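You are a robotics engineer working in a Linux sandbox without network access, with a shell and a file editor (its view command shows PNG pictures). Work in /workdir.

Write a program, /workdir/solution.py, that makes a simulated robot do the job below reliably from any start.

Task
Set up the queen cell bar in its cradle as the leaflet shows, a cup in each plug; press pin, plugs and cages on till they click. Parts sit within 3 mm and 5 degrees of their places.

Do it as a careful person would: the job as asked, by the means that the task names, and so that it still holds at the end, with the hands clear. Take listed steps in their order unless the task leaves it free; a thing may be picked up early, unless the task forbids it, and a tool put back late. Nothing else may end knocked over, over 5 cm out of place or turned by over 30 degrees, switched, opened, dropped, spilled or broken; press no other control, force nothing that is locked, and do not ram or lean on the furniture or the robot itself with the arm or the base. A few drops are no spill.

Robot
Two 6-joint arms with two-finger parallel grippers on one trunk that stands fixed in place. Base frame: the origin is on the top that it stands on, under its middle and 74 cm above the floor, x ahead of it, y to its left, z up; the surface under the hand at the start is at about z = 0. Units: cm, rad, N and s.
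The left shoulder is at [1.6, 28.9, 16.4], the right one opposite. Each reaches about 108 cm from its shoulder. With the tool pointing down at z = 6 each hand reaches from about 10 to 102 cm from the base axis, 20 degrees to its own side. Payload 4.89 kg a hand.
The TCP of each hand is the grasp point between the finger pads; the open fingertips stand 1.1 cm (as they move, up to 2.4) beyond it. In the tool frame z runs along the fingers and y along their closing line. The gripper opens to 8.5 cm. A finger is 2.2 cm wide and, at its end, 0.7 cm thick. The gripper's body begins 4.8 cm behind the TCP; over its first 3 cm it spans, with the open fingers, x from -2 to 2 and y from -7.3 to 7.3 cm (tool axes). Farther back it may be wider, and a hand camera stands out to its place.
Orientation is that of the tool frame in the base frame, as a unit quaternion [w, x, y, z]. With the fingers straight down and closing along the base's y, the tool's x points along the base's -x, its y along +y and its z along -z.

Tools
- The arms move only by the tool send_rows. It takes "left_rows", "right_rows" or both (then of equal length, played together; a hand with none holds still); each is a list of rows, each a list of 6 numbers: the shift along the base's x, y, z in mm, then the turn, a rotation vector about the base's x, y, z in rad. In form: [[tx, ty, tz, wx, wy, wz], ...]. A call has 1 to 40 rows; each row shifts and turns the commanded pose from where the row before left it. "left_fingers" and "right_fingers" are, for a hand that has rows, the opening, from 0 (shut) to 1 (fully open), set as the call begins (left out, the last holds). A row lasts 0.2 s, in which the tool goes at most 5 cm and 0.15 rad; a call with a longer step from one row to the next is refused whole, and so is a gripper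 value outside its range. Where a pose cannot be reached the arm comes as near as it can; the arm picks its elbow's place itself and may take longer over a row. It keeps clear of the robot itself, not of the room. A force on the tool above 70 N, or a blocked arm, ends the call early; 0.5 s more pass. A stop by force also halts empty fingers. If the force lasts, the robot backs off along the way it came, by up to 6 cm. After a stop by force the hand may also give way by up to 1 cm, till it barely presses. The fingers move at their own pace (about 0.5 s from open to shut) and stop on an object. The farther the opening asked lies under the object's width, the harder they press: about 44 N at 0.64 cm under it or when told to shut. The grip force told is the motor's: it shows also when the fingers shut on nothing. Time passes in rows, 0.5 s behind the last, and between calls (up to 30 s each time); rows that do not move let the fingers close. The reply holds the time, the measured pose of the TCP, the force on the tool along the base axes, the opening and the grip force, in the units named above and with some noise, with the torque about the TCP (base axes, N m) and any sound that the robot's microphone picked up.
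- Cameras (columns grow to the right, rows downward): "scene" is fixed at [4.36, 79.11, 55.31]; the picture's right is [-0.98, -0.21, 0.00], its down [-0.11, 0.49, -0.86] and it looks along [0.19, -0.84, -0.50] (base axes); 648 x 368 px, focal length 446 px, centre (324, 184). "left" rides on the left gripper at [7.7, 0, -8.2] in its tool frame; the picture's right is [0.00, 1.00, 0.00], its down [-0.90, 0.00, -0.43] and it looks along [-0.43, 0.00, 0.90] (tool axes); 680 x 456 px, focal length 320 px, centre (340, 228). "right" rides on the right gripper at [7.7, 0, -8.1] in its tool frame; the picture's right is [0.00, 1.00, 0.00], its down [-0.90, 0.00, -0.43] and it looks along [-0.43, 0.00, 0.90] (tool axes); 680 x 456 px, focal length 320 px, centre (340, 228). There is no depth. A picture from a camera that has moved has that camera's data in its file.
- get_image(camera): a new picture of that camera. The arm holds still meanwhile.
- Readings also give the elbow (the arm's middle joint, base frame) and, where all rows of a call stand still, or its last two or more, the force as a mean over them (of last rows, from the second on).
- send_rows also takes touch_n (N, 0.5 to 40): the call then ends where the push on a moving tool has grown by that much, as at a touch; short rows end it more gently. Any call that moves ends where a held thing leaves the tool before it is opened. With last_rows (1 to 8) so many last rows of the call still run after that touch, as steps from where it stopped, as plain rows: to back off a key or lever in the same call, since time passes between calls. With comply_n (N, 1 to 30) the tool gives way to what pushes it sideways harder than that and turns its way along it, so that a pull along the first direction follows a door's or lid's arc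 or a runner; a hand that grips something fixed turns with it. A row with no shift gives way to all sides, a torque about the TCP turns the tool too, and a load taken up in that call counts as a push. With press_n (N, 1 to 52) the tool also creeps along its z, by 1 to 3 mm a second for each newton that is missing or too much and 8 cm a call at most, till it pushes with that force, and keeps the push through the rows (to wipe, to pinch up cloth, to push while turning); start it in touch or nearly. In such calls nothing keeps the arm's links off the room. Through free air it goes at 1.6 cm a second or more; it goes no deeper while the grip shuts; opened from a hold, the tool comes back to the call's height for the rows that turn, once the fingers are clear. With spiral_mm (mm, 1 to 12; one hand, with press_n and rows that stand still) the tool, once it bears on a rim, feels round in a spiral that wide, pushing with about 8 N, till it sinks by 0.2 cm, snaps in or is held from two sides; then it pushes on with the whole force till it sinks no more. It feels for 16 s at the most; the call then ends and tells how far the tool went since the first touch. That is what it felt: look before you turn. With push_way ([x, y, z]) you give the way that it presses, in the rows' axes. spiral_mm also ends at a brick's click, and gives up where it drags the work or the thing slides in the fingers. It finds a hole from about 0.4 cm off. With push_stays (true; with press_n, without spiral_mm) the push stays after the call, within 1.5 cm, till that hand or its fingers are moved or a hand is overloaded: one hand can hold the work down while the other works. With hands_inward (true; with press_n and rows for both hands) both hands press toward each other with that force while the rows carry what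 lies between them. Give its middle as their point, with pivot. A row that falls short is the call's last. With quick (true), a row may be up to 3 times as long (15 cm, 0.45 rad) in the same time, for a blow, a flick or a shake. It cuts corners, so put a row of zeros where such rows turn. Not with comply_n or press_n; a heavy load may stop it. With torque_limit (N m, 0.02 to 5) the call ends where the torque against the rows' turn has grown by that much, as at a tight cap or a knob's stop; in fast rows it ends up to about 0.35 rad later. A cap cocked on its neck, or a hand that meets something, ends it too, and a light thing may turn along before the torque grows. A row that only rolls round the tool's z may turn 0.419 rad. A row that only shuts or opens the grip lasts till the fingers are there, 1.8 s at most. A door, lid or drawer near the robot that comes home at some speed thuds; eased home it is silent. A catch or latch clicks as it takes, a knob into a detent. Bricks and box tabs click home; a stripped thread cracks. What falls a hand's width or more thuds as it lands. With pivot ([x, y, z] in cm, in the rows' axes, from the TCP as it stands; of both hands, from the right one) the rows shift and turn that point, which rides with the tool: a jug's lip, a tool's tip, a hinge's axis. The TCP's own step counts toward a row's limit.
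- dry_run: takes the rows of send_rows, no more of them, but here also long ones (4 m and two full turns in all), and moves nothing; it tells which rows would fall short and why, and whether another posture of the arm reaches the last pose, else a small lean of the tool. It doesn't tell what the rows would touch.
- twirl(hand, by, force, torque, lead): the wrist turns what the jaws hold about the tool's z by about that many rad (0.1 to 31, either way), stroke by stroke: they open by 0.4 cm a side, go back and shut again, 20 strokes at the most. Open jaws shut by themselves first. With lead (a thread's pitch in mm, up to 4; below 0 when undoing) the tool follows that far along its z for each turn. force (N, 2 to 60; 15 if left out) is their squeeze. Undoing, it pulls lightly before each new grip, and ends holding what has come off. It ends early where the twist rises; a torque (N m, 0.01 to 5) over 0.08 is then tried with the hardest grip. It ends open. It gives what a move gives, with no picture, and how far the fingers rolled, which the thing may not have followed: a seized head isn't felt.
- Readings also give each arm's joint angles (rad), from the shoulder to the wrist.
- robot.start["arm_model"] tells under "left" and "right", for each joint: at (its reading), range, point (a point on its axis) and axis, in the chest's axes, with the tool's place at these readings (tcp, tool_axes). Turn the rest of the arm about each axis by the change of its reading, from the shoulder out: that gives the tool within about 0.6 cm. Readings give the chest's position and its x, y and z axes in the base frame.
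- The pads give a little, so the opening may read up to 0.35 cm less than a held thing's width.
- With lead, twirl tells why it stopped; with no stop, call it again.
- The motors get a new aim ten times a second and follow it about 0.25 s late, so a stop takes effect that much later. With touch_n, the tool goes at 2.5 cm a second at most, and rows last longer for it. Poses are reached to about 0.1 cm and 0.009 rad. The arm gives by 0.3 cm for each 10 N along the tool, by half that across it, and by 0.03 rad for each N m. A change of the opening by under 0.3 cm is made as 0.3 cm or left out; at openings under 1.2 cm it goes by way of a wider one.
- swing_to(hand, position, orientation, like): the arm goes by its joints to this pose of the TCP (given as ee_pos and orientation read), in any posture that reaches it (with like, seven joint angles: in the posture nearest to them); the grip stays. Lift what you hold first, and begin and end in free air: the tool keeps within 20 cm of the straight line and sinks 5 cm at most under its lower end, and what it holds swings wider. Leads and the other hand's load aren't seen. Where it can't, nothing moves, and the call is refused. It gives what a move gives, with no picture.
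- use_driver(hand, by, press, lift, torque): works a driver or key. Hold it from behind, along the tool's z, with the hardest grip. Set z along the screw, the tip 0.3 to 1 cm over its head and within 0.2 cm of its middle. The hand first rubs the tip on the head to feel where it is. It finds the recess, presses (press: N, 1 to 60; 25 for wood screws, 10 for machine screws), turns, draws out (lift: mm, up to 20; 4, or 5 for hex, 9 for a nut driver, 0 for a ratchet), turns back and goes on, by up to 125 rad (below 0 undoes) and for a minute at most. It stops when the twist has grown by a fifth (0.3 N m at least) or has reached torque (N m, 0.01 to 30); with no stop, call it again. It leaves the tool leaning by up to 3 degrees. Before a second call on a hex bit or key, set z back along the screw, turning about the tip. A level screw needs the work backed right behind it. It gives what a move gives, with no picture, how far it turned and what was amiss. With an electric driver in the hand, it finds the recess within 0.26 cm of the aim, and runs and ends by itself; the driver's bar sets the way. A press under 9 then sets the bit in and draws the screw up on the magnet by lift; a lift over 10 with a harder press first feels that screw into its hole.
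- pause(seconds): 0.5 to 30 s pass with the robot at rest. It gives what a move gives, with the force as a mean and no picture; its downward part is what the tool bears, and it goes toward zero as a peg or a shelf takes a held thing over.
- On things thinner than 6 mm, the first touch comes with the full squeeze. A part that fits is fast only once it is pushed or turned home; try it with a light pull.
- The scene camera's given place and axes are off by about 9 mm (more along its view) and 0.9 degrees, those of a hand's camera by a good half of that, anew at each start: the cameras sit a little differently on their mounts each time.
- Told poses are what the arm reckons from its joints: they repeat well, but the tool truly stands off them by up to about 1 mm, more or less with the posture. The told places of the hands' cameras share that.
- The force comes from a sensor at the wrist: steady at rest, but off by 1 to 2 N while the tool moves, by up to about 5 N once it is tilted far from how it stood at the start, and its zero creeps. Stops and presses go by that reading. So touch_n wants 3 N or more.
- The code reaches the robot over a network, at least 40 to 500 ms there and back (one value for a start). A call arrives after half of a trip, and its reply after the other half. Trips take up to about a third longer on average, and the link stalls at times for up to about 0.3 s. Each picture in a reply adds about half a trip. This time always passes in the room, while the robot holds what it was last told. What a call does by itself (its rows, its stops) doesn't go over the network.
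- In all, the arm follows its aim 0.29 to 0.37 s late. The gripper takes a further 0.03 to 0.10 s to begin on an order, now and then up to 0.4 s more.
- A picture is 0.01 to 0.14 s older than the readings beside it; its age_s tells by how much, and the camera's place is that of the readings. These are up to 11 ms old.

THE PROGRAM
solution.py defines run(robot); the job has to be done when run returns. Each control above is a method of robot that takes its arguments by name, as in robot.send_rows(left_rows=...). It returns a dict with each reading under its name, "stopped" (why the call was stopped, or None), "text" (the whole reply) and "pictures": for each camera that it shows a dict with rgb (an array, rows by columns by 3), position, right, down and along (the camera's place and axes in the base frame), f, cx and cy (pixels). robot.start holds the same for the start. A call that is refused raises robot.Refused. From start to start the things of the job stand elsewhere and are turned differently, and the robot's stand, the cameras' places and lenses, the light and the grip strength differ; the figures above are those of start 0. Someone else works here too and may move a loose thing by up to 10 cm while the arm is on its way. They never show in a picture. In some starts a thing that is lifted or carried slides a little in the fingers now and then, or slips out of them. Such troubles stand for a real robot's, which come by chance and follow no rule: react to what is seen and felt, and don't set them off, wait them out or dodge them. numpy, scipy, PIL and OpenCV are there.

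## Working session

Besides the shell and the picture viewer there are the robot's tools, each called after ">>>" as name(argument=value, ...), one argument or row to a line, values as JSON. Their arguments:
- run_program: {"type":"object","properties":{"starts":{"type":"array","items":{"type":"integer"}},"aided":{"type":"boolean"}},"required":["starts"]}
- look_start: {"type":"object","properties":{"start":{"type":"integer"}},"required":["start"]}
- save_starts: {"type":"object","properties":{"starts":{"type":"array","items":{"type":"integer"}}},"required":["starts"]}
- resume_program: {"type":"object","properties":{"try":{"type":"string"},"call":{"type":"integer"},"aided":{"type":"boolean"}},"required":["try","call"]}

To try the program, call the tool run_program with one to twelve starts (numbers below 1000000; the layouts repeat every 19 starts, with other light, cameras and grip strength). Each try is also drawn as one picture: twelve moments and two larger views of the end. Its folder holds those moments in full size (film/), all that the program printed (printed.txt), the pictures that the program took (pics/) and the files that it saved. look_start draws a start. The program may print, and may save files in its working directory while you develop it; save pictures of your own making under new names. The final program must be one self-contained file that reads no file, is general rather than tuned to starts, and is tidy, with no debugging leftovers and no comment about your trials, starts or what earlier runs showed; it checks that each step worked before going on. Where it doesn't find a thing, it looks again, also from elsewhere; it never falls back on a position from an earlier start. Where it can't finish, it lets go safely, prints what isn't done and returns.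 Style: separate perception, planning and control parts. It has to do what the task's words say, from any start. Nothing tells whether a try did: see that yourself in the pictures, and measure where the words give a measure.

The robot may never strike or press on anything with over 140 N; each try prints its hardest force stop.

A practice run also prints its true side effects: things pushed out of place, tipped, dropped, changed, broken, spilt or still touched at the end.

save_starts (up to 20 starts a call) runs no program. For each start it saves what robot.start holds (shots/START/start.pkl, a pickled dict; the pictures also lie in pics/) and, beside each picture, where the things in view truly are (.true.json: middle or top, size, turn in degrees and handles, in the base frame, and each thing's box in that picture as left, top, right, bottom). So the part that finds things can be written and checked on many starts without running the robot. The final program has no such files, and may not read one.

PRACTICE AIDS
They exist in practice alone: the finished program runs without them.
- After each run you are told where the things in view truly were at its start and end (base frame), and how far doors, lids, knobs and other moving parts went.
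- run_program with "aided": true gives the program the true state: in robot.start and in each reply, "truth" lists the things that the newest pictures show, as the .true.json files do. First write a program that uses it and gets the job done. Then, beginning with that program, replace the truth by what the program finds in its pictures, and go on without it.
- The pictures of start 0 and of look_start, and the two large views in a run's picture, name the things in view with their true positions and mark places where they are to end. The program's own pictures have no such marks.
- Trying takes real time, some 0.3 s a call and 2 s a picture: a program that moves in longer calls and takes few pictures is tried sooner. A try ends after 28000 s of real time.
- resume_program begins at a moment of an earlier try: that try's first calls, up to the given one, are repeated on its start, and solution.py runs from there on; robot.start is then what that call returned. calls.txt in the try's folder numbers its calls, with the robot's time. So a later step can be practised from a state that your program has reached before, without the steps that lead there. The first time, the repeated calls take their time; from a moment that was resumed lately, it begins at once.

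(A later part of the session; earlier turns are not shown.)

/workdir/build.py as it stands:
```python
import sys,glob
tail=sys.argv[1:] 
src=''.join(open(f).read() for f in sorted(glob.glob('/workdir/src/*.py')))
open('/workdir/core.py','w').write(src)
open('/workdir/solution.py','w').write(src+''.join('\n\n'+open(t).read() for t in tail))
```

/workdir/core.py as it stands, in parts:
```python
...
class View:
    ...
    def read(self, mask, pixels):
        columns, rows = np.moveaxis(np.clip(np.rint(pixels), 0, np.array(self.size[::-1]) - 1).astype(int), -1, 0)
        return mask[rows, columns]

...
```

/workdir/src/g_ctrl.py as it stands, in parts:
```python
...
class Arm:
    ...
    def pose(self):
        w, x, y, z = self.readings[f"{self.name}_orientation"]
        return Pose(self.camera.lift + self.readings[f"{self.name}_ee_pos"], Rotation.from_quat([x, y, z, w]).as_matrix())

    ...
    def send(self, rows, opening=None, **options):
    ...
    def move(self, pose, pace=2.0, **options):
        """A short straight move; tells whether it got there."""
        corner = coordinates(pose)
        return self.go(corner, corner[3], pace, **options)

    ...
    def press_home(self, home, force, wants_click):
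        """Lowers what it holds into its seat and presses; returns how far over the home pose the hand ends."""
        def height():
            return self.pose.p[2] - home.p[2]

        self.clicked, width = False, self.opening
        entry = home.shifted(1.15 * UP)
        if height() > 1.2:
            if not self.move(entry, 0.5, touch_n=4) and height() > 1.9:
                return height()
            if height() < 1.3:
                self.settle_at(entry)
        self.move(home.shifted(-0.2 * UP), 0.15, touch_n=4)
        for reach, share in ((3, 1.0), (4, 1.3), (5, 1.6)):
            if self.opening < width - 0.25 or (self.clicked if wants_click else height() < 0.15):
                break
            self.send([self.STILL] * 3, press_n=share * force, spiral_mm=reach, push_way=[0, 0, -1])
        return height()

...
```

View /workdir/runs/016_start0/film.png

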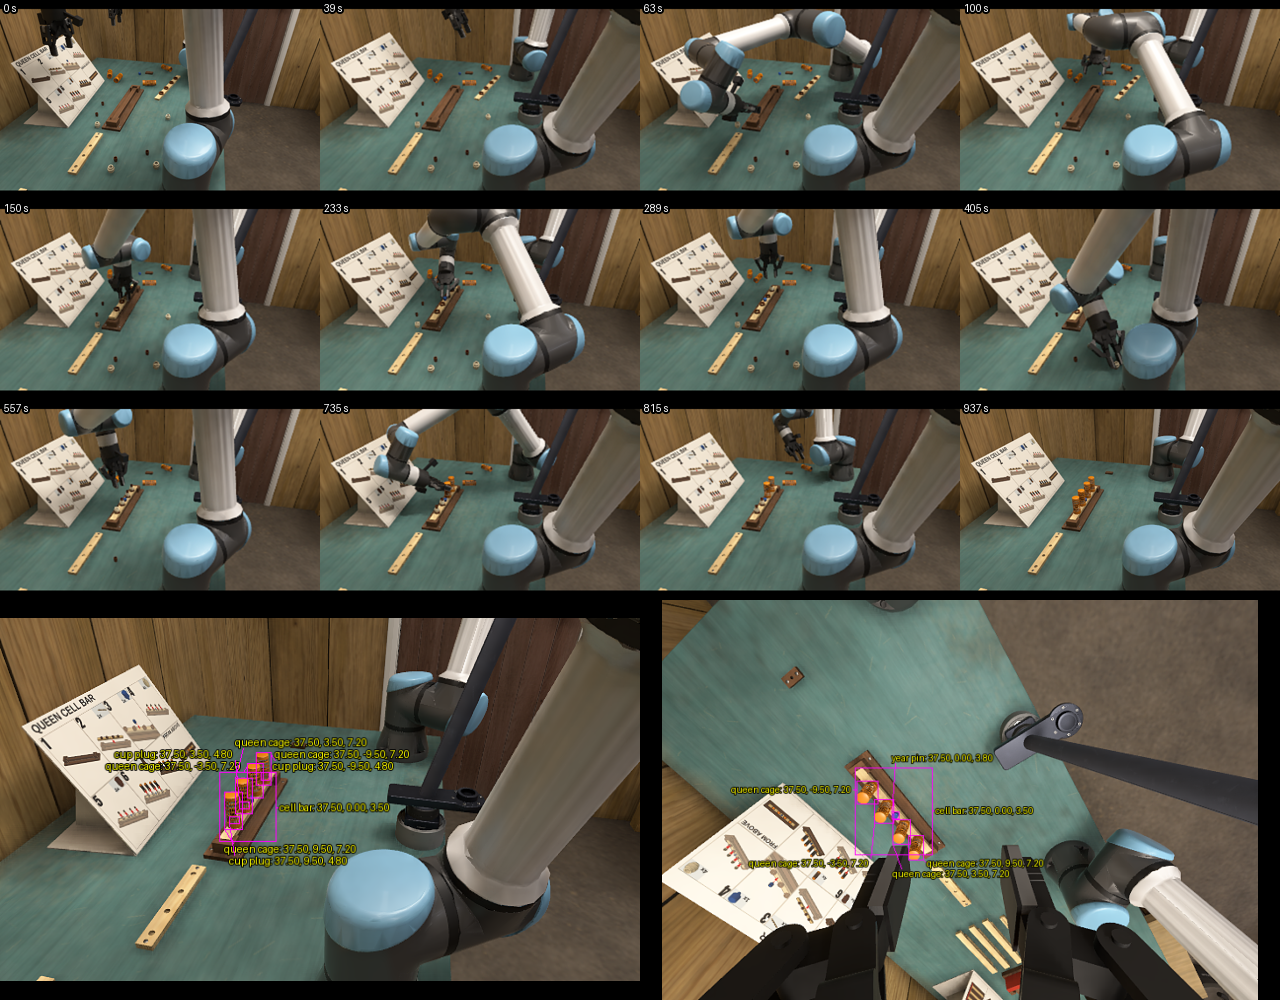

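```bash
cd /workdir; grep -v "^    send" runs/016*/log.txt | cut -c1-220
```

```text
calibrate 6 [37.45  0.05  0.  ] 89.99 0.84 corr [ 0.36 -0.31 -0.22] lift [0.   0.   0.02]
calibrate 6 [37.49  0.06  0.  ] 90.11 0.79 corr [-0.08  0.02 -0.26] lift [0.   0.   0.06]
survey done 110.5 ['bar', 'cage', 'cage', 'cage', 'cage', 'cup', 'cup', 'cup', 'cup', 'pin', 'plug', 'plug', 'plug', 'plug']
PLAN t=110.5 bar seat [37.47  0.05  2.6 ] loose 1/14 0.1s left seat at [ 21.85 -23.44   0.9 ] st 1 m=3.62 g=-0.00 w=2.5 pick [-103.    0.] 1.69 o=3.8 place [-90.   0.] 1.93 o=3.8
  locate_resting #21 bar off [ 0.06  0.02  0.   -0.    0.    0.  ] sup 0.74 shown 0.91 0.1s err [0.01 0.08 0.  ] true [21.9, -23.5, 0.9] yaw 77.0 tilt 0 
  locate_held #22 bar off [-0.08  0.06 -0.06  0.   -0.    0.  ] sup 0.63 shown 0.71 0.3s err [-0.04  0.06  0.08] true [37.5, -0.1, 6.4] yaw 90.0 tilt 0 GUESS err [-0.1   0.14  0.02] 
  press_home h=-0.15 clicked=False lateral [-0.04  0.11]
  locate_seated #23 bar off [ 0.04  0.04  0.01 -0.    0.    0.  ] sup 0.75 shown 1.00 0.1s err [-0.06  0.1   0.01] true [37.5, 0.0, 3.5] yaw 90.0 tilt 0 
PLAN t=185.0 pin seat [37.47  0.05  2.8 ] loose 1/13 0.5s left seat at [ 41.67 -35.77   0.79] st 0 m=1.16 g=-1.43 w=1.58 pick [-65. -25.] 1.95 o=2.9 place [-75.  65.] 0.64 o=2.9
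  locate_resting #24 pin off [ 0. -0. -0.  0.  0. -0.] sup 0.73 shown 1.00 0.0s err [ 0.03  0.09 -0.01] true [41.7, -35.8, 0.8] yaw -63.0 tilt 90 
  locate_held #25 pin off [ 0.04  0.03 -0.25 -0.    0.07 -0.  ] sup 0.67 shown 1.00 0.3s err [ 0.03 -0.04  0.29] true [37.5, 0.0, 7.1] yaw -74.0 tilt 0 GUESS err [-0.04  0.08  0.12] 
  press_home h=0.03 clicked=True lateral [ 0.01 -0.21]
  locate_seated #26 pin off [ 0.   -0.   -0.03  0.   -0.    0.  ] sup 0.72 shown 1.00 0.0s err [-0.02  0.05 -0.03] true [37.5, 0.0, 3.8] yaw -70.0 tilt 0 
PLAN t=248.2 plug seat [37.48 -9.45  3.7 ] loose 4/12 2.3s left seat at [17.04  4.69  1.1 ] st 1 m=3.42 g=-0.48 w=2.1 pick [-60.   0.] 1.95 o=3.4 place [-60.   0.] 1.95 o=3.4
  locate_resting #27 plug off [-0. -0.  0. -0.  0. -0.] sup 0.80 shown 1.00 0.0s err [-0.08 -0.02  0.  ] true [17.1, 4.7, 1.1] yaw 133.0 tilt 0 
  locate_held #28 plug off [ 0.01  0.04  0.06  0.   -0.02  0.  ] sup 0.44 shown 1.00 0.3s err [ 0.01  0.03 -0.07] true [37.5, -9.5, 7.8] yaw 133.0 tilt 0 GUESS err [-0.02  0.01 -0.01] 
  press_home h=0.02 clicked=True lateral [-0.01 -0.01]
  locate_seated #29 plug off [ 0.02 -0.01  0.03  0.01  0.01 -0.  ] sup 0.71 shown 1.00 0.0s err [0.   0.08 0.03] true [37.5, -9.5, 4.8] yaw 133.0 tilt 0 
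PLAN t=288.9 plug seat [37.47 -3.45  3.7 ] loose 3/11 1.5s left seat at [29.16 35.83  1.1 ] st 1 m=3.27 g=-0.60 w=2.1 pick [-15.  15.] 1.94 o=3.4 place [-90.  15.] 1.92 o=3.4
  locate_resting #30 plug off [-0. -0.  0.  0.  0. -0.] sup 0.74 shown 1.00 0.0s err [-0.11 -0.    0.  ] true [29.3, 35.8, 1.1] yaw -63.0 tilt 0 
  locate_held #31 plug off [-0.07 -0.02  0.03 -0.    0.01  0.  ] sup 0.53 shown 1.00 0.3s err [-0.03  0.02 -0.05] true [37.5, -3.5, 7.8] yaw -139.0 tilt 0 GUESS err [-0.01  0.07  0.01] 
  press_home h=0.02 clicked=True lateral [-0.04  0.12]
  locate_seated #32 plug off [ 0.01  0.02  0.   -0.01  0.01  0.  ] sup 0.65 shown 1.00 0.0s err [-0.06  0.08  0.  ] true [37.5, -3.5, 4.8] yaw -139.0 tilt 0 
PLAN t=337.6 plug seat [37.47  3.55  3.7 ] loose 2/10 1.0s left seat at [43.36 16.1   1.1 ] st 1 m=3.24 g=-0.48 w=2.1 pick [0. 0.] 1.79 o=3.4 place [-75.   0.] 1.94 o=3.4
  locate_resting #33 plug off [-0. -0.  0. -0. -0. -0.] sup 0.82 shown 1.00 0.0s err [-0.02  0.11  0.  ] true [43.4, 16.0, 1.1] yaw -178.0 tilt 0 
  locate_held #34 plug off [-0.05 -0.05  0.05 -0.   -0.01 -0.  ] sup 0.40 shown 1.00 0.3s err [-0.01  0.01 -0.07] true [37.5, 3.5, 7.7] yaw 108.0 tilt 0 GUESS err [ 0.02  0.07 -0.02] 
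  press_home h=-0.01 clicked=True lateral [0.05 0.06]
  locate_seated #35 plug off [ 0.01  0.   -0.11  0.    0.01 -0.  ] sup 0.70 shown 1.00 0.0s err [-0.03  0.07 -0.11] true [37.5, 3.5, 4.8] yaw 108.0 tilt 0 
PLAN t=387.2 plug seat [37.46  9.55  3.7 ] loose 1/9 0.5s left seat at [15.76 31.37  1.1 ] st 1 m=2.98 g=-0.89 w=2.1 pick [-45.  45.] 1.92 o=3.4 place [-15.  45.] 1.95 o=3.4
  locate_resting #36 plug off [ 0. -0.  0.  0.  0. -0.] sup 0.76 shown 1.00 0.0s err [-0.06 -0.03  0.  ] true [15.9, 31.4, 1.1] yaw 176.0 tilt 0 
  locate_held #37 plug off [ 0.05  0.02 -0.04 -0.    0.   -0.  ] sup 0.76 shown 1.00 0.3s err [-0.    0.01  0.09] true [37.5, 9.6, 7.8] yaw -154.0 tilt 0 GUESS err [ 0.   -0.01  0.03] 
  press_home h=-0.05 clicked=True lateral [0.07 0.  ]
  locate_seated #38 plug off [-0.   -0.01  0.04  0.01 -0.   -0.  ] sup 0.77 shown 1.00 0.0s err [-0.02  0.05  0.04] true [37.5, 9.5, 4.8] yaw -153.0 tilt 0 
PLAN t=429.7 cup seat [37.48 -9.45  5.3 ] loose 4/8 1.5s left seat at [48.33  0.74  0.85] st 1 m=3.74 g=-0.16 w=1.18 pick [-30.   0.] 1.95 o=2.5 place [-45.   0.] 1.95 o=2.5
  locate_resting #39 cup off [-0.  0. -0. -0. -0.  0.] sup 0.80 shown 1.00 0.0s err [-0.    0.12 -0.05] true [48.3, 0.6, 0.9] yaw -151.0 tilt 0 
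  locate_held #40 cup off [-0.08 -0.07 -0.01  0.    0.01 -0.  ] sup 0.36 shown 1.00 0.3s err [ 0.11  0.08 -0.03] true [37.4, -9.6, 9.2] yaw -166.0 tilt 0 GUESS err [ 0.1   0.18 -0.04] 
  press_home h=-0.05 clicked=False lateral [0.09 0.1 ]
  locate_seated #41 cup off [ 0.   -0.01  0.09  0.    0.01  0.  ] sup 0.74 shown 1.00 0.0s err [-0.01  0.06  0.14] true [37.5, -9.5, 6.1] yaw -166.0 tilt 0 
PLAN t=476.6 cup seat [37.47 -3.45  5.3 ] loose 3/7 1.0s left seat at [47.01  9.31  0.85] st 1 m=3.74 g=-0.16 w=1.18 pick [-30.   0.] 1.95 o=2.5 place [-45.   0.] 1.95 o=2.5
  locate_resting #42 cup off [ 0. -0. -0. -0. -0.  0.] sup 0.79 shown 1.00 0.0s err [-0.09  0.05 -0.05] true [47.1, 9.3, 0.9] yaw 25.0 tilt 0 
  locate_held #43 cup off [-0.05  0.03  0.08 -0.   -0.01  0.  ] sup 0.49 shown 1.00 0.3s err [ 0.06  0.02 -0.11] true [37.5, -3.6, 9.2] yaw 10.0 tilt 0 GUESS err [ 0.01  0.04 -0.03] 
  press_home h=-0.02 clicked=False lateral [0.   0.03]
  locate_seated #44 cup off [ 0.01 -0.01  0.05  0.    0.01  0.  ] sup 0.72 shown 1.00 0.0s err [-0.02  0.07 -0.  ] true [37.5, -3.5, 6.2] yaw 10.0 tilt 0 
PLAN t=518.0 cup seat [37.47  3.55  5.3 ] loose 2/6 0.6s left seat at [20.16 26.37  0.85] st 1 m=3.59 g=-0.29 w=1.18 pick [-60.  15.] 1.93 o=2.5 place [-30.  15.] 1.95 o=2.5
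  locate_resting #45 cup off [-0.  0.  0. -0. -0. -0.] sup 0.83 shown 1.00 0.0s err [-0.04  0.05 -0.05] true [20.2, 26.3, 0.9] yaw -109.0 tilt 0 
  locate_held #46 cup off [ 0.1   0.01  0.01 -0.   -0.   -0.  ] sup 0.53 shown 1.00 0.3s err [-0.06  0.05  0.09] true [37.5, 3.5, 9.1] yaw -79.0 tilt 0 GUESS err [ 0.01 -0.01  0.07] 
  press_home h=0.03 clicked=False lateral [ 0.01 -0.05]
  locate_seated #47 cup off [-0.01  0.   -0.12 -0.   -0.    0.  ] sup 0.77 shown 1.00 0.0s err [-0.04  0.05 -0.17] true [37.5, 3.5, 6.2] yaw -79.0 tilt 0 
PLAN t=555.2 cup seat [37.46  9.55  5.3 ] loose 1/5 0.3s left seat at [29.42 31.55  0.85] st 1 m=3.44 g=-0.16 w=1.18 pick [0. 0.] 1.65 o=2.5 place [-30.   0.] 1.95 o=2.5
  locate_resting #48 cup off [ 0.  0. -0.  0. -0.  0.] sup 0.79 shown 1.00 0.0s err [-0.06  0.04 -0.05] true [29.5, 31.5, 0.9] yaw 136.0 tilt 0 
  locate_held #49 cup off [-0.06  0.03  0.05 -0.   -0.01  0.  ] sup 0.53 shown 1.00 0.3s err [ 0.02  0.01 -0.11] true [37.5, 9.6, 9.2] yaw 106.0 tilt 0 GUESS err [-0.06  0.02 -0.06] 
  press_home h=-0.00 clicked=False lateral [ 0.03 -0.02]
  locate_seated #50 cup off [ 0.02 -0.02  0.11  0.    0.01  0.  ] sup 0.68 shown 1.00 0.0s err [-0.12  0.08  0.06] true [37.6, 9.5, 6.2] yaw 105.0 tilt 0 
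PLAN t=593.4 cage seat [37.48 -9.45  3.6 ] loose 4/4 1.9s right seat at [ 57.91 -29.76   1.5 ] st 0 m=3.57 g=-0.10 w=2.86 pick [111. -35.] 1.73 o=4.2 place [30. 55.] 1.95 o=4.2
  locate_resting #51 cage off [ 0.02 -0.03 -0.    0.    0.    0.  ] sup 0.69 shown 1.00 0.1s err [-0.04  0.1  -0.  ] true [58.0, -29.9, 1.5] yaw -69.0 tilt 91 
  locate_held #52 cage off [-0.07  0.05  0.16  0.   -0.01 -0.  ] sup 0.72 shown 1.00 0.4s err [-0.09  0.05 -0.2 ] true [37.6, -9.5, 12.8] yaw 30.0 tilt 1 GUESS err [ 0.    0.04 -0.05] 
  press_home h=-0.03 clicked=True lateral [ 0.17 -0.22]
  locate_seated #53 cage off [-0.02 -0.01 -0.17 -0.   -0.01  0.  ] sup 0.67 shown 1.00 0.1s err [-0.02  0.01 -0.16] true [37.5, -9.5, 7.2] yaw 31.0 tilt 0 
PLAN t=658.9 cage seat [37.47 -3.45  3.6 ] loose 3/3 0.7s right seat at [ 51.08 -25.58   1.5 ] st 0 m=3.59 g=-0.10 w=2.86 pick [ 91. -35.] 1.75 o=4.2 place [45. 55.] 1.95 o=4.2
  locate_resting #54 cage off [ 0.   -0.05 -0.    0.    0.   -0.  ] sup 0.65 shown 1.00 0.1s err [-0.03  0.01 -0.  ] true [51.1, -25.8, 1.5] yaw -92.0 tilt 91 
  locate_held #55 cage off [-0.09  0.01  0.13 -0.   -0.01 -0.  ] sup 0.69 shown 1.00 0.3s err [-0.07 -0.03 -0.19] true [37.5, -3.4, 12.8] yaw 44.0 tilt 1 GUESS err [-0.03 -0.01 -0.04] 
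  press_home h=-0.10 clicked=False lateral [0.35 0.06]
  locate_seated #56 cage off [-0.    0.01 -0.04  0.    0.    0.  ] sup 0.74 shown 1.00 0.0s err [-0.03  0.05 -0.13] true [37.5, -3.5, 7.3] yaw 35.0 tilt 0 
SETBACK 756.7 #56 it is not home yet
PLAN t=756.7 cage seat [37.47 -3.45  3.6 ] loose 3/3 1.0s right seat at [37.47 -3.45  7.17] st 1 m=4.17 g=0.28 w=2.86 pick [60.  0.] 1.94 o=4.2 place [60.  0.] 1.94 o=4.2
  locate_resting #57 cage off [ 0.03  0.05 -0.    0.    0.   -0.  ] sup 0.70 shown 1.00 0.1s err [ 0.    0.1  -0.13] true [37.5, -3.5, 7.3] yaw 35.0 tilt 0 
  press_home h=-0.24 clicked=True lateral [ 0.25 -0.09]
  locate_seated #58 cage off [ 0.01 -0.01 -0.21  0.01 -0.    0.  ] sup 0.70 shown 1.00 0.0s err [ 0.02  0.06 -0.2 ] true [37.5, -3.5, 7.2] yaw 34.0 tilt 0 
PLAN t=795.1 cage seat [37.47  3.55  3.6 ] loose 2/2 0.3s right seat at [ 27.35 -46.04   1.5 ] st 0 m=3.37 g=-0.16 w=2.86 pick [147. -25.] 1.68 o=4.2 place [60. 65.] 1.85 o=4.2
  locate_resting #59 cage off [-0.05  0.04 -0.    0.    0.   -0.  ] sup 0.75 shown 1.00 0.1s err [-0.03  0.08 -0.  ] true [27.4, -46.1, 1.5] yaw -34.0 tilt 91 
SETBACK 807.2 #59 it lies otherwise than planned for
PLAN t=807.2 cage seat [37.47  3.55  3.6 ] loose 2/2 0.4s right seat at [ 27.37 -46.02   1.5 ] st 0 m=3.32 g=-0.39 w=2.86 pick [-33.  45.] 1.95 o=4.2 place [  0. -45.] 1.76 o=4.2
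  locate_resting #60 cage off [ 0. -0. -0. -0. -0.  0.] sup 0.75 shown 1.00 0.1s err [-0.04  0.07 -0.  ] true [27.4, -46.1, 1.5] yaw -34.0 tilt 91 
  locate_held #61 cage off [-0.11  0.02  0.12 -0.   -0.02  0.  ] sup 0.66 shown 1.00 0.4s err [ 0.12  0.04 -0.11] true [37.6, 3.6, 12.8] yaw -179.0 tilt 1 GUESS err [-0.06  0.01 -0.1 ] 
  press_home h=-0.13 clicked=True lateral [ 0.01 -0.27]
  locate_seated #62 cage off [-0.02 -0.01 -0.13  0.   -0.01  0.  ] sup 0.57 shown 1.00 0.0s err [-0.01  0.01 -0.12] true [37.5, 3.5, 7.2] yaw 180.0 tilt 0 
PLAN t=864.5 cage seat [37.46  9.55  3.6 ] loose 1/1 0.1s left seat at [ 32.55 -23.65   1.5 ] st 0 m=3.09 g=-0.25 w=2.86 pick [ 16. -15.] 1.54 o=4.2 place [45. 75.] 1.80 o=4.2
  locate_resting #63 cage off [ 0.14 -0.03 -0.   -0.    0.    0.01] sup 0.72 shown 1.00 0.1s err [ 0.08  0.13 -0.  ] true [32.6, -23.8, 1.5] yaw -165.0 tilt 91 
  locate_held #64 cage off [-0.11  0.01  0.06  0.   -0.01  0.  ] sup 0.62 shown 1.00 0.4s err [-0.02 -0.02 -0.15] true [37.4, 9.5, 12.7] yaw 46.0 tilt 1 GUESS err [ 0.01 -0.01 -0.03] 
  press_home h=-0.05 clicked=True lateral [-0.12 -0.08]
  locate_seated #65 cage off [-0.01  0.01 -0.07  0.   -0.    0.  ] sup 0.67 shown 1.00 0.0s err [-0.04  0.04 -0.06] true [37.5, 9.5, 7.2] yaw 45.0 tilt 0 
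END 936.4 65 cpu 32
```

```bash
cd /workdir; ls -l --time-style=full-iso runs/016*/ | head; ls -l --time-style=full-iso runs/016*/pics | sed -n '2,4p;$p'; awk '/locate_held #(25|28|40|52|55|61) /{f=1} f{print} /press_home/{f=0}' runs/016*/log.txt | cut -c1-260
```

```text
total 3344
-rw-r--r-- 1 agent agent    9369 1970-01-01 00:00:00.000000000 +0000 calls.txt
drwxr-xr-x 2 agent agent    4096 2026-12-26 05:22:35.837741348 +0000 film
-rw-r--r-- 1 agent agent 1656031 1970-01-01 00:00:00.000000000 +0000 film.png
-rw-r--r-- 1 agent agent   27702 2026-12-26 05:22:09.841740252 +0000 log.txt
drwxr-xr-x 2 agent agent    4096 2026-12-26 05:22:06.297672064 +0000 pics
-rw-r--r-- 1 agent agent     100 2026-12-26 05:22:09.841740252 +0000 printed.txt
-rw-r--r-- 1 agent agent 1610559 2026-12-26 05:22:06.377740106 +0000 rec.pkl
-rw-r--r-- 1 agent agent   92692 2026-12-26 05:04:35.828322710 +0000 solution.py
-rw-r--r-- 1 agent agent    192 1970-01-01 00:00:00.000000000 +0000 000_left.json
-rw-r--r-- 1 agent agent 370366 1970-01-01 00:00:00.000000000 +0000 000_left.png
-rw-r--r-- 1 agent agent    193 1970-01-01 00:00:00.000000000 +0000 000_right.json
-rw-r--r-- 1 agent agent 369281 1970-01-01 00:00:00.000000000 +0000 490_left.png
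  locate_held #25 pin off [ 0.04  0.03 -0.25 -0.    0.07 -0.  ] sup 0.67 shown 1.00 0.3s err [ 0.03 -0.04  0.29] true [37.5, 0.0, 7.1] yaw -74.0 tilt 0 GUESS err [-0.04  0.08  0.12] 
    send 226.5 left {'touch_n': 4} -> [37.98, -1.6, 6.75] F [0.5, -0.6, -1.1] w 1.6 26.7 {} 
    send 233.0 left {'touch_n': 4} -> [37.96, -1.61, 6.47] F [0.6, -0.6, -0.3] w 1.6 26.3 {} stopped in row 5 (left hand): the force on the tool changed by as much as was asked; the commanded pose now li
    send 244.2 left {'press_n': 25.0, 'spiral_mm': 3, 'push_way': [0, 0, -1]} -> [37.95, -1.81, 5.6] F [0.8, -0.5, 0.5] w 1.57 44.1 {'the left tool went since the first touch': [0.01, -0.22, -0.8], 'heard': 'snap'} stopped in row 3 (left hand): it sank and bea
  press_home h=0.03 clicked=True lateral [ 0.01 -0.21]
  locate_held #28 plug off [ 0.01  0.04  0.06  0.   -0.02  0.  ] sup 0.44 shown 1.00 0.3s err [ 0.01  0.03 -0.07] true [37.5, -9.5, 7.8] yaw 133.0 tilt 0 GUESS err [-0.02  0.01 -0.01] 
    send 277.3 left {'touch_n': 4} -> [37.57, -9.47, 8.0] F [0.0, 0.5, 0.6] w 2.08 43.3 {} 
    send 279.6 left {'touch_n': 4} -> [37.6, -9.48, 7.47] F [0.1, 0.4, 1.6] w 2.08 43.9 {} stopped in row 7 (left hand): the force on the tool changed by as much as was asked; the commanded pose now li
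    send 284.9 left {'press_n': 25.0, 'spiral_mm': 3, 'push_way': [0, 0, -1]} -> [37.6, -9.46, 6.88] F [0.1, 0.3, 2.8] w 2.08 44.3 {'the left tool went since the first touch': [0.02, 0.01, -0.57], 'heard': 'snap'} stopped in row 3 (left hand): it sank and bear
  press_home h=0.02 clicked=True lateral [-0.01 -0.01]
  locate_held #40 cup off [-0.08 -0.07 -0.01  0.    0.01 -0.  ] sup 0.36 shown 1.00 0.3s err [ 0.11  0.08 -0.03] true [37.4, -9.6, 9.2] yaw -166.0 tilt 0 GUESS err [ 0.1   0.18 -0.04] 
    send 460.1 left {'touch_n': 4} -> [37.43, -9.64, 9.63] F [0.3, 0.0, 0.0] w 1.2 20.5 {} 
    send 467.0 left {'touch_n': 4} -> [37.43, -9.62, 9.07] F [0.1, -0.2, 0.3] w 1.2 20.1 {} stopped in row 7 (left hand): the force on the tool changed by as much as was asked; the commanded pose now li
    send 472.6 left {'press_n': 6.0, 'spiral_mm': 3, 'push_way': [0, 0, -1]} -> [37.56, -9.44, 8.44] F [0.3, 0.1, 1.1] w 1.2 20.8 {'the left tool went since the first touch': [0.13, 0.19, -0.6]} stopped in row 3 (left hand): it sank and bears again, or is held
  press_home h=-0.05 clicked=False lateral [0.09 0.1 ]
  locate_held #52 cage off [-0.07  0.05  0.16  0.   -0.01 -0.  ] sup 0.72 shown 1.00 0.4s err [-0.09  0.05 -0.2 ] true [37.6, -9.5, 12.8] yaw 30.0 tilt 1 GUESS err [ 0.    0.04 -0.05] 
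    send 637.6 right {'touch_n': 4} -> [38.51, -8.89, 10.74] F [-0.6, 1.0, 1.0] w 2.91 42.7 {} 
    send 645.2 right {'touch_n': 4} -> [38.54, -8.83, 9.62] F [-0.1, 1.1, 2.5] w 2.91 42.7 {} stopped in row 10 (right hand): the force on the tool changed by as much as was asked; the commanded pose now 
    send 654.9 right {'press_n': 25.0, 'spiral_mm': 3, 'push_way': [0, 0, -1]} -> [38.7, -9.05, 9.49] F [-0.7, 2.7, 2.6] w 2.91 42.7 {'the right tool went since the first touch': [0.13, -0.21, -0.11], 'heard': 'snap'} stopped in row 3 (right hand): it sank and
  press_home h=-0.03 clicked=True lateral [ 0.17 -0.22]
  locate_held #55 cage off [-0.09  0.01  0.13 -0.   -0.01 -0.  ] sup 0.69 shown 1.00 0.3s err [-0.07 -0.03 -0.19] true [37.5, -3.4, 12.8] yaw 44.0 tilt 1 GUESS err [-0.03 -0.01 -0.04] 
    send 696.7 right {'touch_n': 4} -> [38.36, -2.59, 10.65] F [-0.5, 0.9, 0.9] w 2.91 42.5 {} 
    send 699.6 right {'touch_n': 4} -> [38.35, -2.61, 9.66] F [-0.8, 0.9, 2.5] w 2.91 42.6 {} stopped in row 10 (right hand): the force on the tool changed by as much as was asked; the commanded pose now 
    send 717.4 right {'press_n': 25.0, 'spiral_mm': 3, 'push_way': [0, 0, -1]} -> [37.99, -2.83, 9.59] F [1.3, 4.6, 7.8] w 2.91 42.5 {'the right tool went since the first touch': [-0.36, -0.24, -0.03]} 
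    send 734.6 right {'press_n': 32.5, 'spiral_mm': 4, 'push_way': [0, 0, -1]} -> [38.23, -2.62, 9.5] F [2.2, -0.7, 7.7] w 2.91 42.7 {'the right tool went since the first touch': [0.24, 0.23, -0.11]} 
    send 752.0 right {'press_n': 40.0, 'spiral_mm': 5, 'push_way': [0, 0, -1]} -> [38.67, -2.54, 9.41] F [0.4, -2.3, 7.8] w 2.88 41.7 {'the right tool went since the first touch': [0.44, 0.05, -0.07]} 
  press_home h=-0.10 clicked=False lateral [0.35 0.06]
  locate_held #61 cage off [-0.11  0.02  0.12 -0.   -0.02  0.  ] sup 0.66 shown 1.00 0.4s err [ 0.12  0.04 -0.11] true [37.6, 3.6, 12.8] yaw -179.0 tilt 1 GUESS err [-0.06  0.01 -0.1 ] 
    send 844.3 right {'touch_n': 4} -> [36.3, 3.41, 10.81] F [-0.6, -1.3, 0.7] w 2.91 42.7 {} 
    send 850.9 right {'touch_n': 4} -> [36.3, 3.57, 10.3] F [-0.6, -1.5, 0.5] w 2.91 42.6 {} stopped in row 6 (right hand): the force on the tool changed by as much as was asked; the commanded pose now l
    send 860.5 right {'press_n': 25.0, 'spiral_mm': 3, 'push_way': [0, 0, -1]} -> [36.35, 3.27, 9.49] F [-0.9, 2.1, 2.3] w 2.91 43.5 {'the right tool went since the first touch': [0.05, -0.28, -0.14], 'heard': 'snap'} stopped in row 3 (right hand): it sank and
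  press_home h=-0.13 clicked=True lateral [ 0.01 -0.27]
```

```bash
cd /workdir; for d in runs/013* runs/012*; do echo $d $(stat -c %y $d/solution.py | cut -c12-19) $(stat -c %y $d/printed.txt | cut -c12-19) $(stat -c %y $d/film | cut -c12-19) $(tail -1 $d/calls.txt); done; sed -n '100,175p' runs/016*/calls.txt | tr '\n' ';'
```

```text
runs/013_start0 04:32:03 04:32:33 04:32:38 30 43.1 s get_image
runs/013_start1 04:32:06 04:33:03 04:33:18 79 107.0 s get_image
runs/013_start10 04:32:37 04:32:38 04:33:44 82 108.1 s get_image
runs/013_start3 04:32:23 04:32:23 04:33:36 82 117.2 s get_image
runs/013_start4 04:32:04 04:32:55 04:33:10 74 92.5 s get_image
runs/013_start5 04:32:24 04:32:48 04:32:52 30 34.0 s get_image
runs/013_start6 04:32:05 04:32:30 04:32:35 30 32.5 s get_image
runs/013_start7 04:32:25 04:33:17 04:33:34 74 115.7 s get_image
runs/013_start9 04:32:20 04:32:44 04:32:48 30 35.3 s get_image
runs/012_start0 04:28:11 04:29:06 04:29:14 68 102.4 s send_rows
runs/012_start1 04:28:12 04:29:03 04:29:10 73 85.5 s send_rows
runs/012_start2 04:28:10 04:29:02 04:29:09 68 83.2 s send_rows
100 185.5 s get_image;101 188.6 s send_rows;102 189.2 s dry_run;103 190.9 s send_rows;104 196.6 s send_rows;105 198.5 s send_rows;106 198.9 s get_image;107 200.8 s send_rows;108 203.5 s send_rows;109 205.0 s send_rows;110 206.6 s send_rows;111 208.1 s send_rows;112 210.2 s send_rows;113 212.1 s send_rows;114 214.2 s send_rows;115 214.7 s dry_run;116 216.2 s send_rows;117 220.1 s send_rows;118 221.6 s send_rows;119 222.1 s get_image;120 224.2 s send_rows;121 226.5 s send_rows;122 228.0 s send_rows;123 229.5 s send_rows;124 231.0 s send_rows;125 233.0 s send_rows;126 244.2 s send_rows;127 246.1 s send_rows;128 248.2 s send_rows;129 248.7 s get_image;130 251.7 s dry_run;131 254.8 s send_rows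;132 256.7 s send_rows;133 257.2 s get_image;134 259.1 s send_rows;135 261.8 s send_rows;136 263.9 s send_rows;137 265.4 s send_rows;138 267.3 s send_rows;139 269.4 s send_rows;140 269.9 s dry_run;141 272.6 s send_rows;142 273.1 s get_image;143 275.2 s send_rows;144 277.3 s send_rows;145 279.6 s send_rows;146 284.9 s send_rows;147 286.8 s send_rows;148 288.9 s send_rows;149 289.4 s get_image;150 291.7 s dry_run;151 295.4 s send_rows;152 295.9 s get_image;153 297.8 s send_rows;154 300.5 s send_rows;155 302.0 s send_rows;156 303.5 s send_rows;157 305.0 s send_rows;158 307.3 s send_rows;159 309.8 s send_rows;160 311.9 s send_rows;161 312.5 s dry_run;162 316.0 s send_rows;163 316.5 s get_image;164 318.5 s send_rows;165 320.7 s send_rows;166 322.2 s send_rows;167 323.7 s send_rows;168 325.2 s send_rows;169 327.5 s send_rows;170 333.7 s send_rows;171 335.7 s send_rows;172 337.6 s send_rows;173 338.0 s get_image;174 339.9 s dry_run;175 343.7 s send_rows;
```

```bash
cd /workdir; python - <<'E'
p='src/g_ctrl.py'; s=open(p).read()
a=s.index("        for reach, share in ((3, 1.0)"); b=s.index("        return height()\n\n    def back_off")
s=s[:a]+'''        for share, spiral in ((1.0, 3), (1.0, 0), (1.3, 5), (1.3, 0), (1.6, 0)):
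            if self.opening < width - 0.25 or (self.clicked if wants_click else height() < 0.15):
                break
            press, touch = {"press_n": share * force, "push_way": [0, 0, -1]}, self.pose
            if spiral and height() > 0.35:
                self.send([self.STILL] * 3, spiral_mm=spiral, **press)
                if not self.clicked and touch.p[2] - self.pose.p[2] < 0.2:
                    self.move(touch)
            elif not spiral and height() < 1.0:
                self.send([self.STILL] * 7, **press)
'''+s[b:]
open(p,'w').write(s)
E
python build.py rec.py
```

```text
(no output)
```

>>> run_program(
  starts=[1,2,3,4,5,6,7,9],
  aided=true,
)

```text
start 1: the program ran to its end; ended at 781 s after 464 calls; force stops 0; side effects: none; picture: runs/017_start1/film.png
truly, at the start (base frame, cm): cell bar middle [12.4, -19.2, 0.9], turned -163.0 degrees; cell cup middle [23.7, -0.8, 0.9], turned -51.0 degrees; cell cup middle [35.3, 13.5, 0.9], turned -173.0 degrees; cell cup middle [30.1, -22.3, 0.9], turned 59.0 degrees; cell cup middle [34.5, 21.2, 0.9], turned 53.0 degrees; cup plug middle [47.2, 19.4, 1.1], turned -22.0 degrees; queen cage middle [46.9, -44.6, 1.5], turned 159.0 degrees; cup plug middle [31.7, -13.8, 1.1], turned 36.0 degrees; queen cage middle [19.0, -30.2, 1.5], turned 70.0 degrees; cup plug middle [47.3, -2.1, 1.1], turned -142.0 degrees; queen cage middle [48.9, -57.2, 1.5], turned -11.0 degrees; cup plug middle [46.8, -28.5, 1.1], turned -84.0 degrees; queen cage middle [33.6, -38.4, 1.5], turned -19.0 degrees; year pin middle [20.4, -44.1, 0.8], turned -69.0 degrees; leaflet middle [66.0, -15.2, 13.3], turned -86.0 degrees
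truly, at the end (base frame, cm): cell bar middle [37.5, -20.0, 3.5], turned -90.0 degrees; cell cup middle [37.5, -23.5, 6.2], turned -81.0 degrees; cell cup middle [37.5, -29.5, 6.2], turned 43.0 degrees; queen cage middle [37.5, -29.5, 7.2], turned -31.0 degrees; cup plug middle [37.5, -10.5, 4.8], turned 36.0 degrees; queen cage middle [37.5, -23.5, 7.2], turned 30.0 degrees; queen cage middle [37.5, -16.5, 7.2], turned 32.0 degrees; queen cage middle [37.5, -10.5, 7.2], turned 75.0 degrees; year pin middle [37.5, -20.0, 3.8], turned -108.0 degrees
The bar: it is not where it was seen.
The cell bar is set up.

start 2: the program ran to its end; ended at 774 s after 423 calls; force stops 0; side effects: none; picture: runs/017_start2/film.png
truly, at the start (base frame, cm): cell bar middle [29.5, -9.6, 0.9], turned -96.0 degrees; cell cup middle [50.7, 26.0, 0.9], turned 65.0 degrees; cup plug middle [26.0, 16.7, 1.1], turned 78.0 degrees; queen cage middle [23.8, -30.8, 1.5], turned 42.0 degrees; cup plug middle [25.6, 21.7, 1.1], turned -88.0 degrees; queen cage middle [18.8, -12.6, 1.5], turned 46.0 degrees; cup plug middle [20.6, -2.3, 1.1], turned 69.0 degrees; queen cage middle [22.8, -45.7, 1.5], turned -70.0 degrees; cup plug middle [45.3, 29.2, 1.1], turned -167.0 degrees; queen cage middle [43.0, -4.2, 1.5], turned 94.0 degrees; year pin middle [37.3, -39.1, 0.8], turned -56.0 degrees; leaflet middle [65.4, -2.3, 13.3], turned -91.0 degrees
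truly, at the end (base frame, cm): cell bar middle [37.5, -5.0, 3.5], turned -90.0 degrees; cell cup middle [37.5, -14.5, 6.2], turned 139.0 degrees; cell cup middle [37.5, 4.5, 6.2], turned 173.0 degrees; cell cup middle [37.5, -1.5, 6.2], turned -34.0 degrees; cell cup middle [37.5, -8.5, 6.2], turned 19.0 degrees; cup plug middle [37.5, -1.5, 4.8], turned 32.0 degrees; queen cage middle [37.5, -8.5, 7.2], turned 47.0 degrees; cup plug middle [37.5, -8.5, 4.8], turned -149.0 degrees; queen cage middle [37.5, -14.5, 7.2], turned 180.0 degrees; cup plug middle [37.5, 4.5, 4.8], turned 68.0 degrees; queen cage middle [37.5, -1.5, 7.2], turned 164.0 degrees; cup plug middle [37.5, -14.5, 4.8], turned 135.0 degrees; queen cage middle [37.5, 4.5, 7.2], turned -8.0 degrees; year pin middle [37.5, -5.0, 3.9], turned -79.0 degrees
The cell bar is set up.

start 3: the program ran to its end; ended at 857 s after 472 calls; force stops 0; side effects: none; picture: runs/017_start3/film.png
truly, at the start (base frame, cm): cell bar middle [43.5, -24.4, 0.9], turned -90.0 degrees; cell cup middle [42.9, 27.3, 0.9], turned 112.0 degrees; queen cage middle [33.0, -30.6, 1.5], turned 57.0 degrees; cup plug middle [52.0, 37.5, 1.1], turned -162.0 degrees; queen cage middle [10.4, -10.6, 1.5], turned -150.0 degrees; queen cage middle [35.3, -48.1, 1.5], turned 115.0 degrees; cup plug middle [43.9, -3.6, 1.1], turned 8.0 degrees; queen cage middle [19.3, -25.8, 1.5], turned 83.0 degrees; leaflet middle [58.5, -8.9, 13.3], turned -87.0 degrees
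truly, at the end (base frame, cm): cell bar middle [32.5, -5.0, 3.5], turned -90.0 degrees; cell cup middle [32.5, -8.5, 6.2], turned 95.0 degrees; cell cup middle [32.5, -14.4, 6.2], turned -153.0 degrees; queen cage middle [32.5, -8.5, 7.2], turned 46.0 degrees; queen cage middle [32.5, 4.5, 7.2], turned 50.0 degrees; cup plug middle [32.5, -8.5, 4.8], turned 136.0 degrees; queen cage middle [32.5, -1.5, 7.2], turned 35.0 degrees; cup plug middle [32.5, -14.5, 4.8], turned -21.0 degrees; queen cage middle [32.5, -14.5, 7.2], turned 47.0 degrees; year pin middle [32.5, -4.9, 3.9], turned 112.0 degrees
The plug: the fingers shut to 1.36 cm on what should be 2.10 cm wide.
The cell bar is set up.

start 4: the program ran to its end; ended at 698 s after 439 calls; force stops 0; side effects: none; picture: runs/017_start4/film.png
truly, at the start (base frame, cm): cell bar middle [22.6, -12.1, 0.9], turned 62.0 degrees; cell cup middle [55.7, 19.1, 0.9], turned 100.0 degrees; cup plug middle [24.7, 5.6, 1.1], turned -41.0 degrees; queen cage middle [44.3, -16.1, 1.5], turned 60.0 degrees; cup plug middle [30.2, 9.2, 1.1], turned 129.0 degrees; queen cage middle [31.1, -44.3, 1.5], turned 159.0 degrees; cup plug middle [38.0, 25.7, 1.1], turned 116.0 degrees; queen cage middle [43.1, -28.8, 1.5], turned 12.0 degrees; cup plug middle [23.4, 15.5, 1.1], turned -111.0 degrees; queen cage middle [45.5, -38.7, 1.5], turned 172.0 degrees; year pin middle [24.9, -32.8, 0.8], turned -72.0 degrees; leaflet middle [63.9, -19.5, 13.3], turned -96.0 degrees; top bar middle [49.9, 50.5, 0.9], turned -90.0 degrees; top bar middle [44.6, 50.5, 0.9], turned -90.0 degrees; top bar middle [39.3, 50.5, 0.9], turned -90.0 degrees; bottom bar middle [34.0, 51.0, 0.5], turned -90.0 degrees
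truly, at the end (base frame, cm): cell bar middle [37.5, -10.0, 3.5], turned 90.0 degrees; cell cup middle [37.5, -6.5, 6.2], turned -32.0 degrees; cell cup middle [37.5, -0.5, 6.2], turned 18.0 degrees; queen cage middle [37.5, -13.5, 7.2], turned 30.0 degrees; queen cage middle [37.5, -0.5, 7.2], turned 57.0 degrees; cup plug middle [37.5, -0.5, 4.8], turned 72.0 degrees; queen cage middle [37.5, -6.5, 7.2], turned 179.0 degrees; cup plug middle [37.5, -6.5, 4.8], turned -109.0 degrees; queen cage middle [37.5, -19.5, 7.2], turned -58.0 degrees; year pin middle [37.5, -10.0, 3.8], turned 69.0 degrees
The plug: the fingers shut to 1.37 cm on what should be 2.10 cm wide.
The cell bar is set up.

start 5: the program ran to its end; ended at 836 s after 473 calls; force stops 0; side effects: none; picture: runs/017_start5/film.png
truly, at the start (base frame, cm): cell bar middle [23.5, 5.4, 0.9], turned 79.0 degrees; cell cup middle [41.5, 5.1, 0.9], turned -69.0 degrees; cell cup middle [13.8, 21.1, 0.9], turned 59.0 degrees; cell cup middle [15.7, 27.4, 0.9], turned 10.0 degrees; cell cup middle [17.4, 16.1, 0.9], turned -94.0 degrees; cup plug middle [43.6, 31.0, 1.1], turned 52.0 degrees; queen cage middle [31.8, -34.2, 1.5], turned -110.0 degrees; cup plug middle [26.2, 31.0, 1.1], turned -150.0 degrees; queen cage middle [19.8, -17.3, 1.5], turned -5.0 degrees; cup plug middle [47.2, 22.5, 1.1], turned -116.0 degrees; queen cage middle [8.4, -6.7, 1.5], turned 84.0 degrees; cup plug middle [14.9, 3.6, 1.1], turned 111.0 degrees; queen cage middle [38.2, -25.1, 1.5], turned 18.0 degrees; year pin middle [18.1, -28.7, 0.8], turned 107.0 degrees; leaflet middle [57.6, -3.1, 13.3], turned -98.0 degrees
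truly, at the end (base frame, cm): cell bar middle [32.5, -5.0, 3.5], turned 90.0 degrees; queen cage middle [32.5, -1.5, 7.2], turned 57.0 degrees; cup plug middle [32.5, 4.5, 4.8], turned -90.0 degrees; queen cage middle [32.5, -14.5, 7.2], turned -46.0 degrees; queen cage middle [32.5, 4.5, 7.2], turned 74.0 degrees; queen cage middle [32.5, -8.5, 7.2], turned 59.0 degrees; year pin middle [32.5, -4.9, 3.8], turned 153.0 degrees
The cell bar is set up.

start 6: the program ran to its end; ended at 285 s after 135 calls; force stops 0; side effects: none; picture: runs/017_start6/film.png
truly, at the start (base frame, cm): cell bar middle [20.1, 0.2, 0.9], turned -98.0 degrees; cell cup middle [49.0, -3.6, 0.9], turned -100.0 degrees; cell cup middle [33.9, 45.2, 0.9], turned 152.0 degrees; cell cup middle [26.1, 20.4, 0.9], turned -174.0 degrees; cell cup middle [32.8, 40.6, 0.9], turned -162.0 degrees; cup plug middle [49.1, 24.9, 1.1], turned -51.0 degrees; queen cage middle [28.6, -11.0, 1.5], turned -110.0 degrees; cup plug middle [44.6, 26.0, 1.1], turned 12.0 degrees; queen cage middle [38.5, -23.5, 1.5], turned 51.0 degrees; cup plug middle [37.4, 22.5, 1.1], turned 95.0 degrees; queen cage middle [25.9, -43.5, 1.5], turned 161.0 degrees; cup plug middle [47.1, 12.3, 1.1], turned -55.0 degrees; queen cage middle [49.6, -20.2, 1.5], turned -94.0 degrees; year pin middle [42.6, -14.9, 0.8], turned -18.0 degrees; leaflet middle [64.7, 6.6, 13.3], turned -95.0 degrees
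truly, at the end (base frame, cm): cell bar middle [37.5, 0.0, 3.5], turned -90.0 degrees; cell cup middle [49.0, -3.6, 0.9], turned -100.0 degrees; cell cup middle [33.9, 45.2, 0.9], turned 152.0 degrees; cell cup middle [26.1, 20.4, 0.9], turned -174.0 degrees; cell cup middle [32.8, 40.6, 0.9], turned -162.0 degrees; cup plug middle [49.1, 24.9, 1.1], turned -51.0 degrees; queen cage middle [28.6, -11.0, 1.5], turned -110.0 degrees; cup plug middle [44.6, 26.0, 1.1], turned 12.0 degrees; queen cage middle [38.5, -23.5, 1.5], turned 51.0 degrees; cup plug middle [37.4, 22.5, 1.1], turned 95.0 degrees; queen cage middle [25.9, -43.5, 1.5], turned 161.0 degrees; cup plug middle [47.1, 12.3, 1.1], turned -55.0 degrees; queen cage middle [49.6, -20.2, 1.5], turned -94.0 degrees; year pin middle [42.6, -14.9, 0.8], turned -18.0 degrees
The pin: no hand has room to take it.
The pin: no hand has room to take it.
The pin: no hand has room to take it.
The pin: no hand has room to take it.
The pin: no hand has room to take it.
The pin: no hand has room to take it.
The pin: no hand has room to take it.
The pin: no hand has room to take it.
The pin: no hand has room to take it.
The pin: no hand has room to take it.
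The pin: no hand has room to take it.
The pin: no hand has room to take it.
Stopping: a pin could not be seated.
Not seated: 1 x pin, 4 x plug, 4 x cup, 4 x cage.

start 7: the program ran to its end; ended at 478 s after 268 calls; force stops 0; side effects: none; picture: runs/017_start7/film.png
truly, at the start (base frame, cm): cell bar middle [22.2, 19.7, 0.9], turned -100.0 degrees; cell cup middle [54.0, -8.7, 0.9], turned -116.0 degrees; cell cup middle [46.1, 4.1, 0.9], turned 126.0 degrees; cell cup middle [48.1, -1.0, 0.9], turned 98.0 degrees; cup plug middle [34.9, 25.4, 1.1], turned 143.0 degrees; queen cage middle [21.0, -11.1, 1.5], turned 29.0 degrees; cup plug middle [30.6, 1.9, 1.1], turned 93.0 degrees; queen cage middle [51.7, -16.3, 1.5], turned 134.0 degrees; cup plug middle [45.3, 32.3, 1.1], turned 29.0 degrees; queen cage middle [44.3, -7.2, 1.5], turned 64.0 degrees; cup plug middle [30.1, -18.9, 1.1], turned 163.0 degrees; queen cage middle [36.9, -41.6, 1.5], turned 167.0 degrees; year pin middle [50.8, -38.1, 0.8], turned 92.0 degrees; leaflet middle [68.1, -12.6, 13.3], turned -89.0 degrees; top bar middle [49.9, 50.5, 0.9], turned -90.0 degrees; top bar middle [44.6, 50.5, 0.9], turned -90.0 degrees
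truly, at the end (base frame, cm): cell bar middle [37.5, -10.0, 3.5], turned -90.0 degrees; cell cup middle [54.0, -8.7, 0.9], turned -116.0 degrees; cell cup middle [20.1, -4.9, 0.9], turned 9.0 degrees; cell cup middle [46.1, 4.1, 0.9], turned 126.0 degrees; cell cup middle [48.1, -1.0, 0.9], turned 98.0 degrees; cup plug middle [34.9, 25.4, 1.1], turned 143.0 degrees; queen cage middle [21.0, -11.1, 1.5], turned 29.0 degrees; cup plug middle [30.6, 1.9, 1.1], turned 93.0 degrees; queen cage middle [51.7, -16.3, 1.5], turned 134.0 degrees; cup plug middle [45.3, 32.3, 1.1], turned 29.0 degrees; queen cage middle [44.3, -7.2, 1.5], turned 64.0 degrees; cup plug middle [30.1, -18.9, 1.1], turned 163.0 degrees; queen cage middle [36.9, -41.6, 1.5], turned 167.0 degrees; year pin middle [37.1, -11.0, 4.4], turned -162.0 degrees
The pin: it is not seen in its seat.
Stopping: no loose pin can be found.
Not seated: 1 x pin, 4 x plug, 4 x cup, 4 x cage.

start 9: the program ran to its end; ended at 856 s after 452 calls; force stops 0; side effects: none; picture: runs/017_start9/film.png
truly, at the start (base frame, cm): cell bar middle [13.9, -3.5, 0.9], turned -111.0 degrees; cell cup middle [46.0, 27.0, 0.9], turned -30.0 degrees; cell cup middle [50.5, -6.4, 0.9], turned 101.0 degrees; cup plug middle [27.1, 41.5, 1.1], turned 136.0 degrees; queen cage middle [50.3, -24.1, 1.5], turned 2.0 degrees; cup plug middle [53.0, 28.3, 1.1], turned -177.0 degrees; queen cage middle [20.1, -30.0, 1.5], turned 158.0 degrees; cup plug middle [35.8, 35.3, 1.1], turned 175.0 degrees; queen cage middle [46.0, 12.6, 1.5], turned 38.0 degrees; cup plug middle [32.1, 20.9, 1.1], turned -127.0 degrees; queen cage middle [41.5, -20.9, 1.5], turned -80.0 degrees; year pin middle [42.6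, -13.8, 0.8], turned -151.0 degrees; leaflet middle [66.8, 8.9, 13.3], turned -90.0 degrees
truly, at the end (base frame, cm): cell bar middle [37.5, 0.0, 3.5], turned -90.0 degrees; cell cup middle [37.5, -9.5, 6.2], turned -76.0 degrees; cell cup middle [37.5, -3.5, 6.2], turned -85.0 degrees; cell cup middle [37.6, 9.5, 6.2], turned -176.0 degrees; cell cup middle [37.6, 3.5, 6.2], turned 101.0 degrees; cup plug middle [37.5, 9.5, 4.8], turned 120.0 degrees; queen cage middle [37.5, -3.5, 7.2], turned 58.0 degrees; cup plug middle [37.5, -9.5, 4.8], turned 133.0 degrees; queen cage middle [37.5, 9.5, 7.2], turned 14.0 degrees; cup plug middle [37.5, 3.5, 4.8], turned -125.0 degrees; queen cage middle [37.5, -9.5, 7.2], turned 81.0 degrees; cup plug middle [37.5, -3.5, 4.8], turned -112.0 degrees; queen cage middle [37.5, 3.5, 7.2], turned 45.0 degrees; year pin middle [37.5, 0.0, 3.8], turned 24.0 degrees
The pin: it lies otherwise than planned for.
The pin: it lies otherwise than planned for.
The plug: it is not where it was seen.
The cell bar is set up.
```

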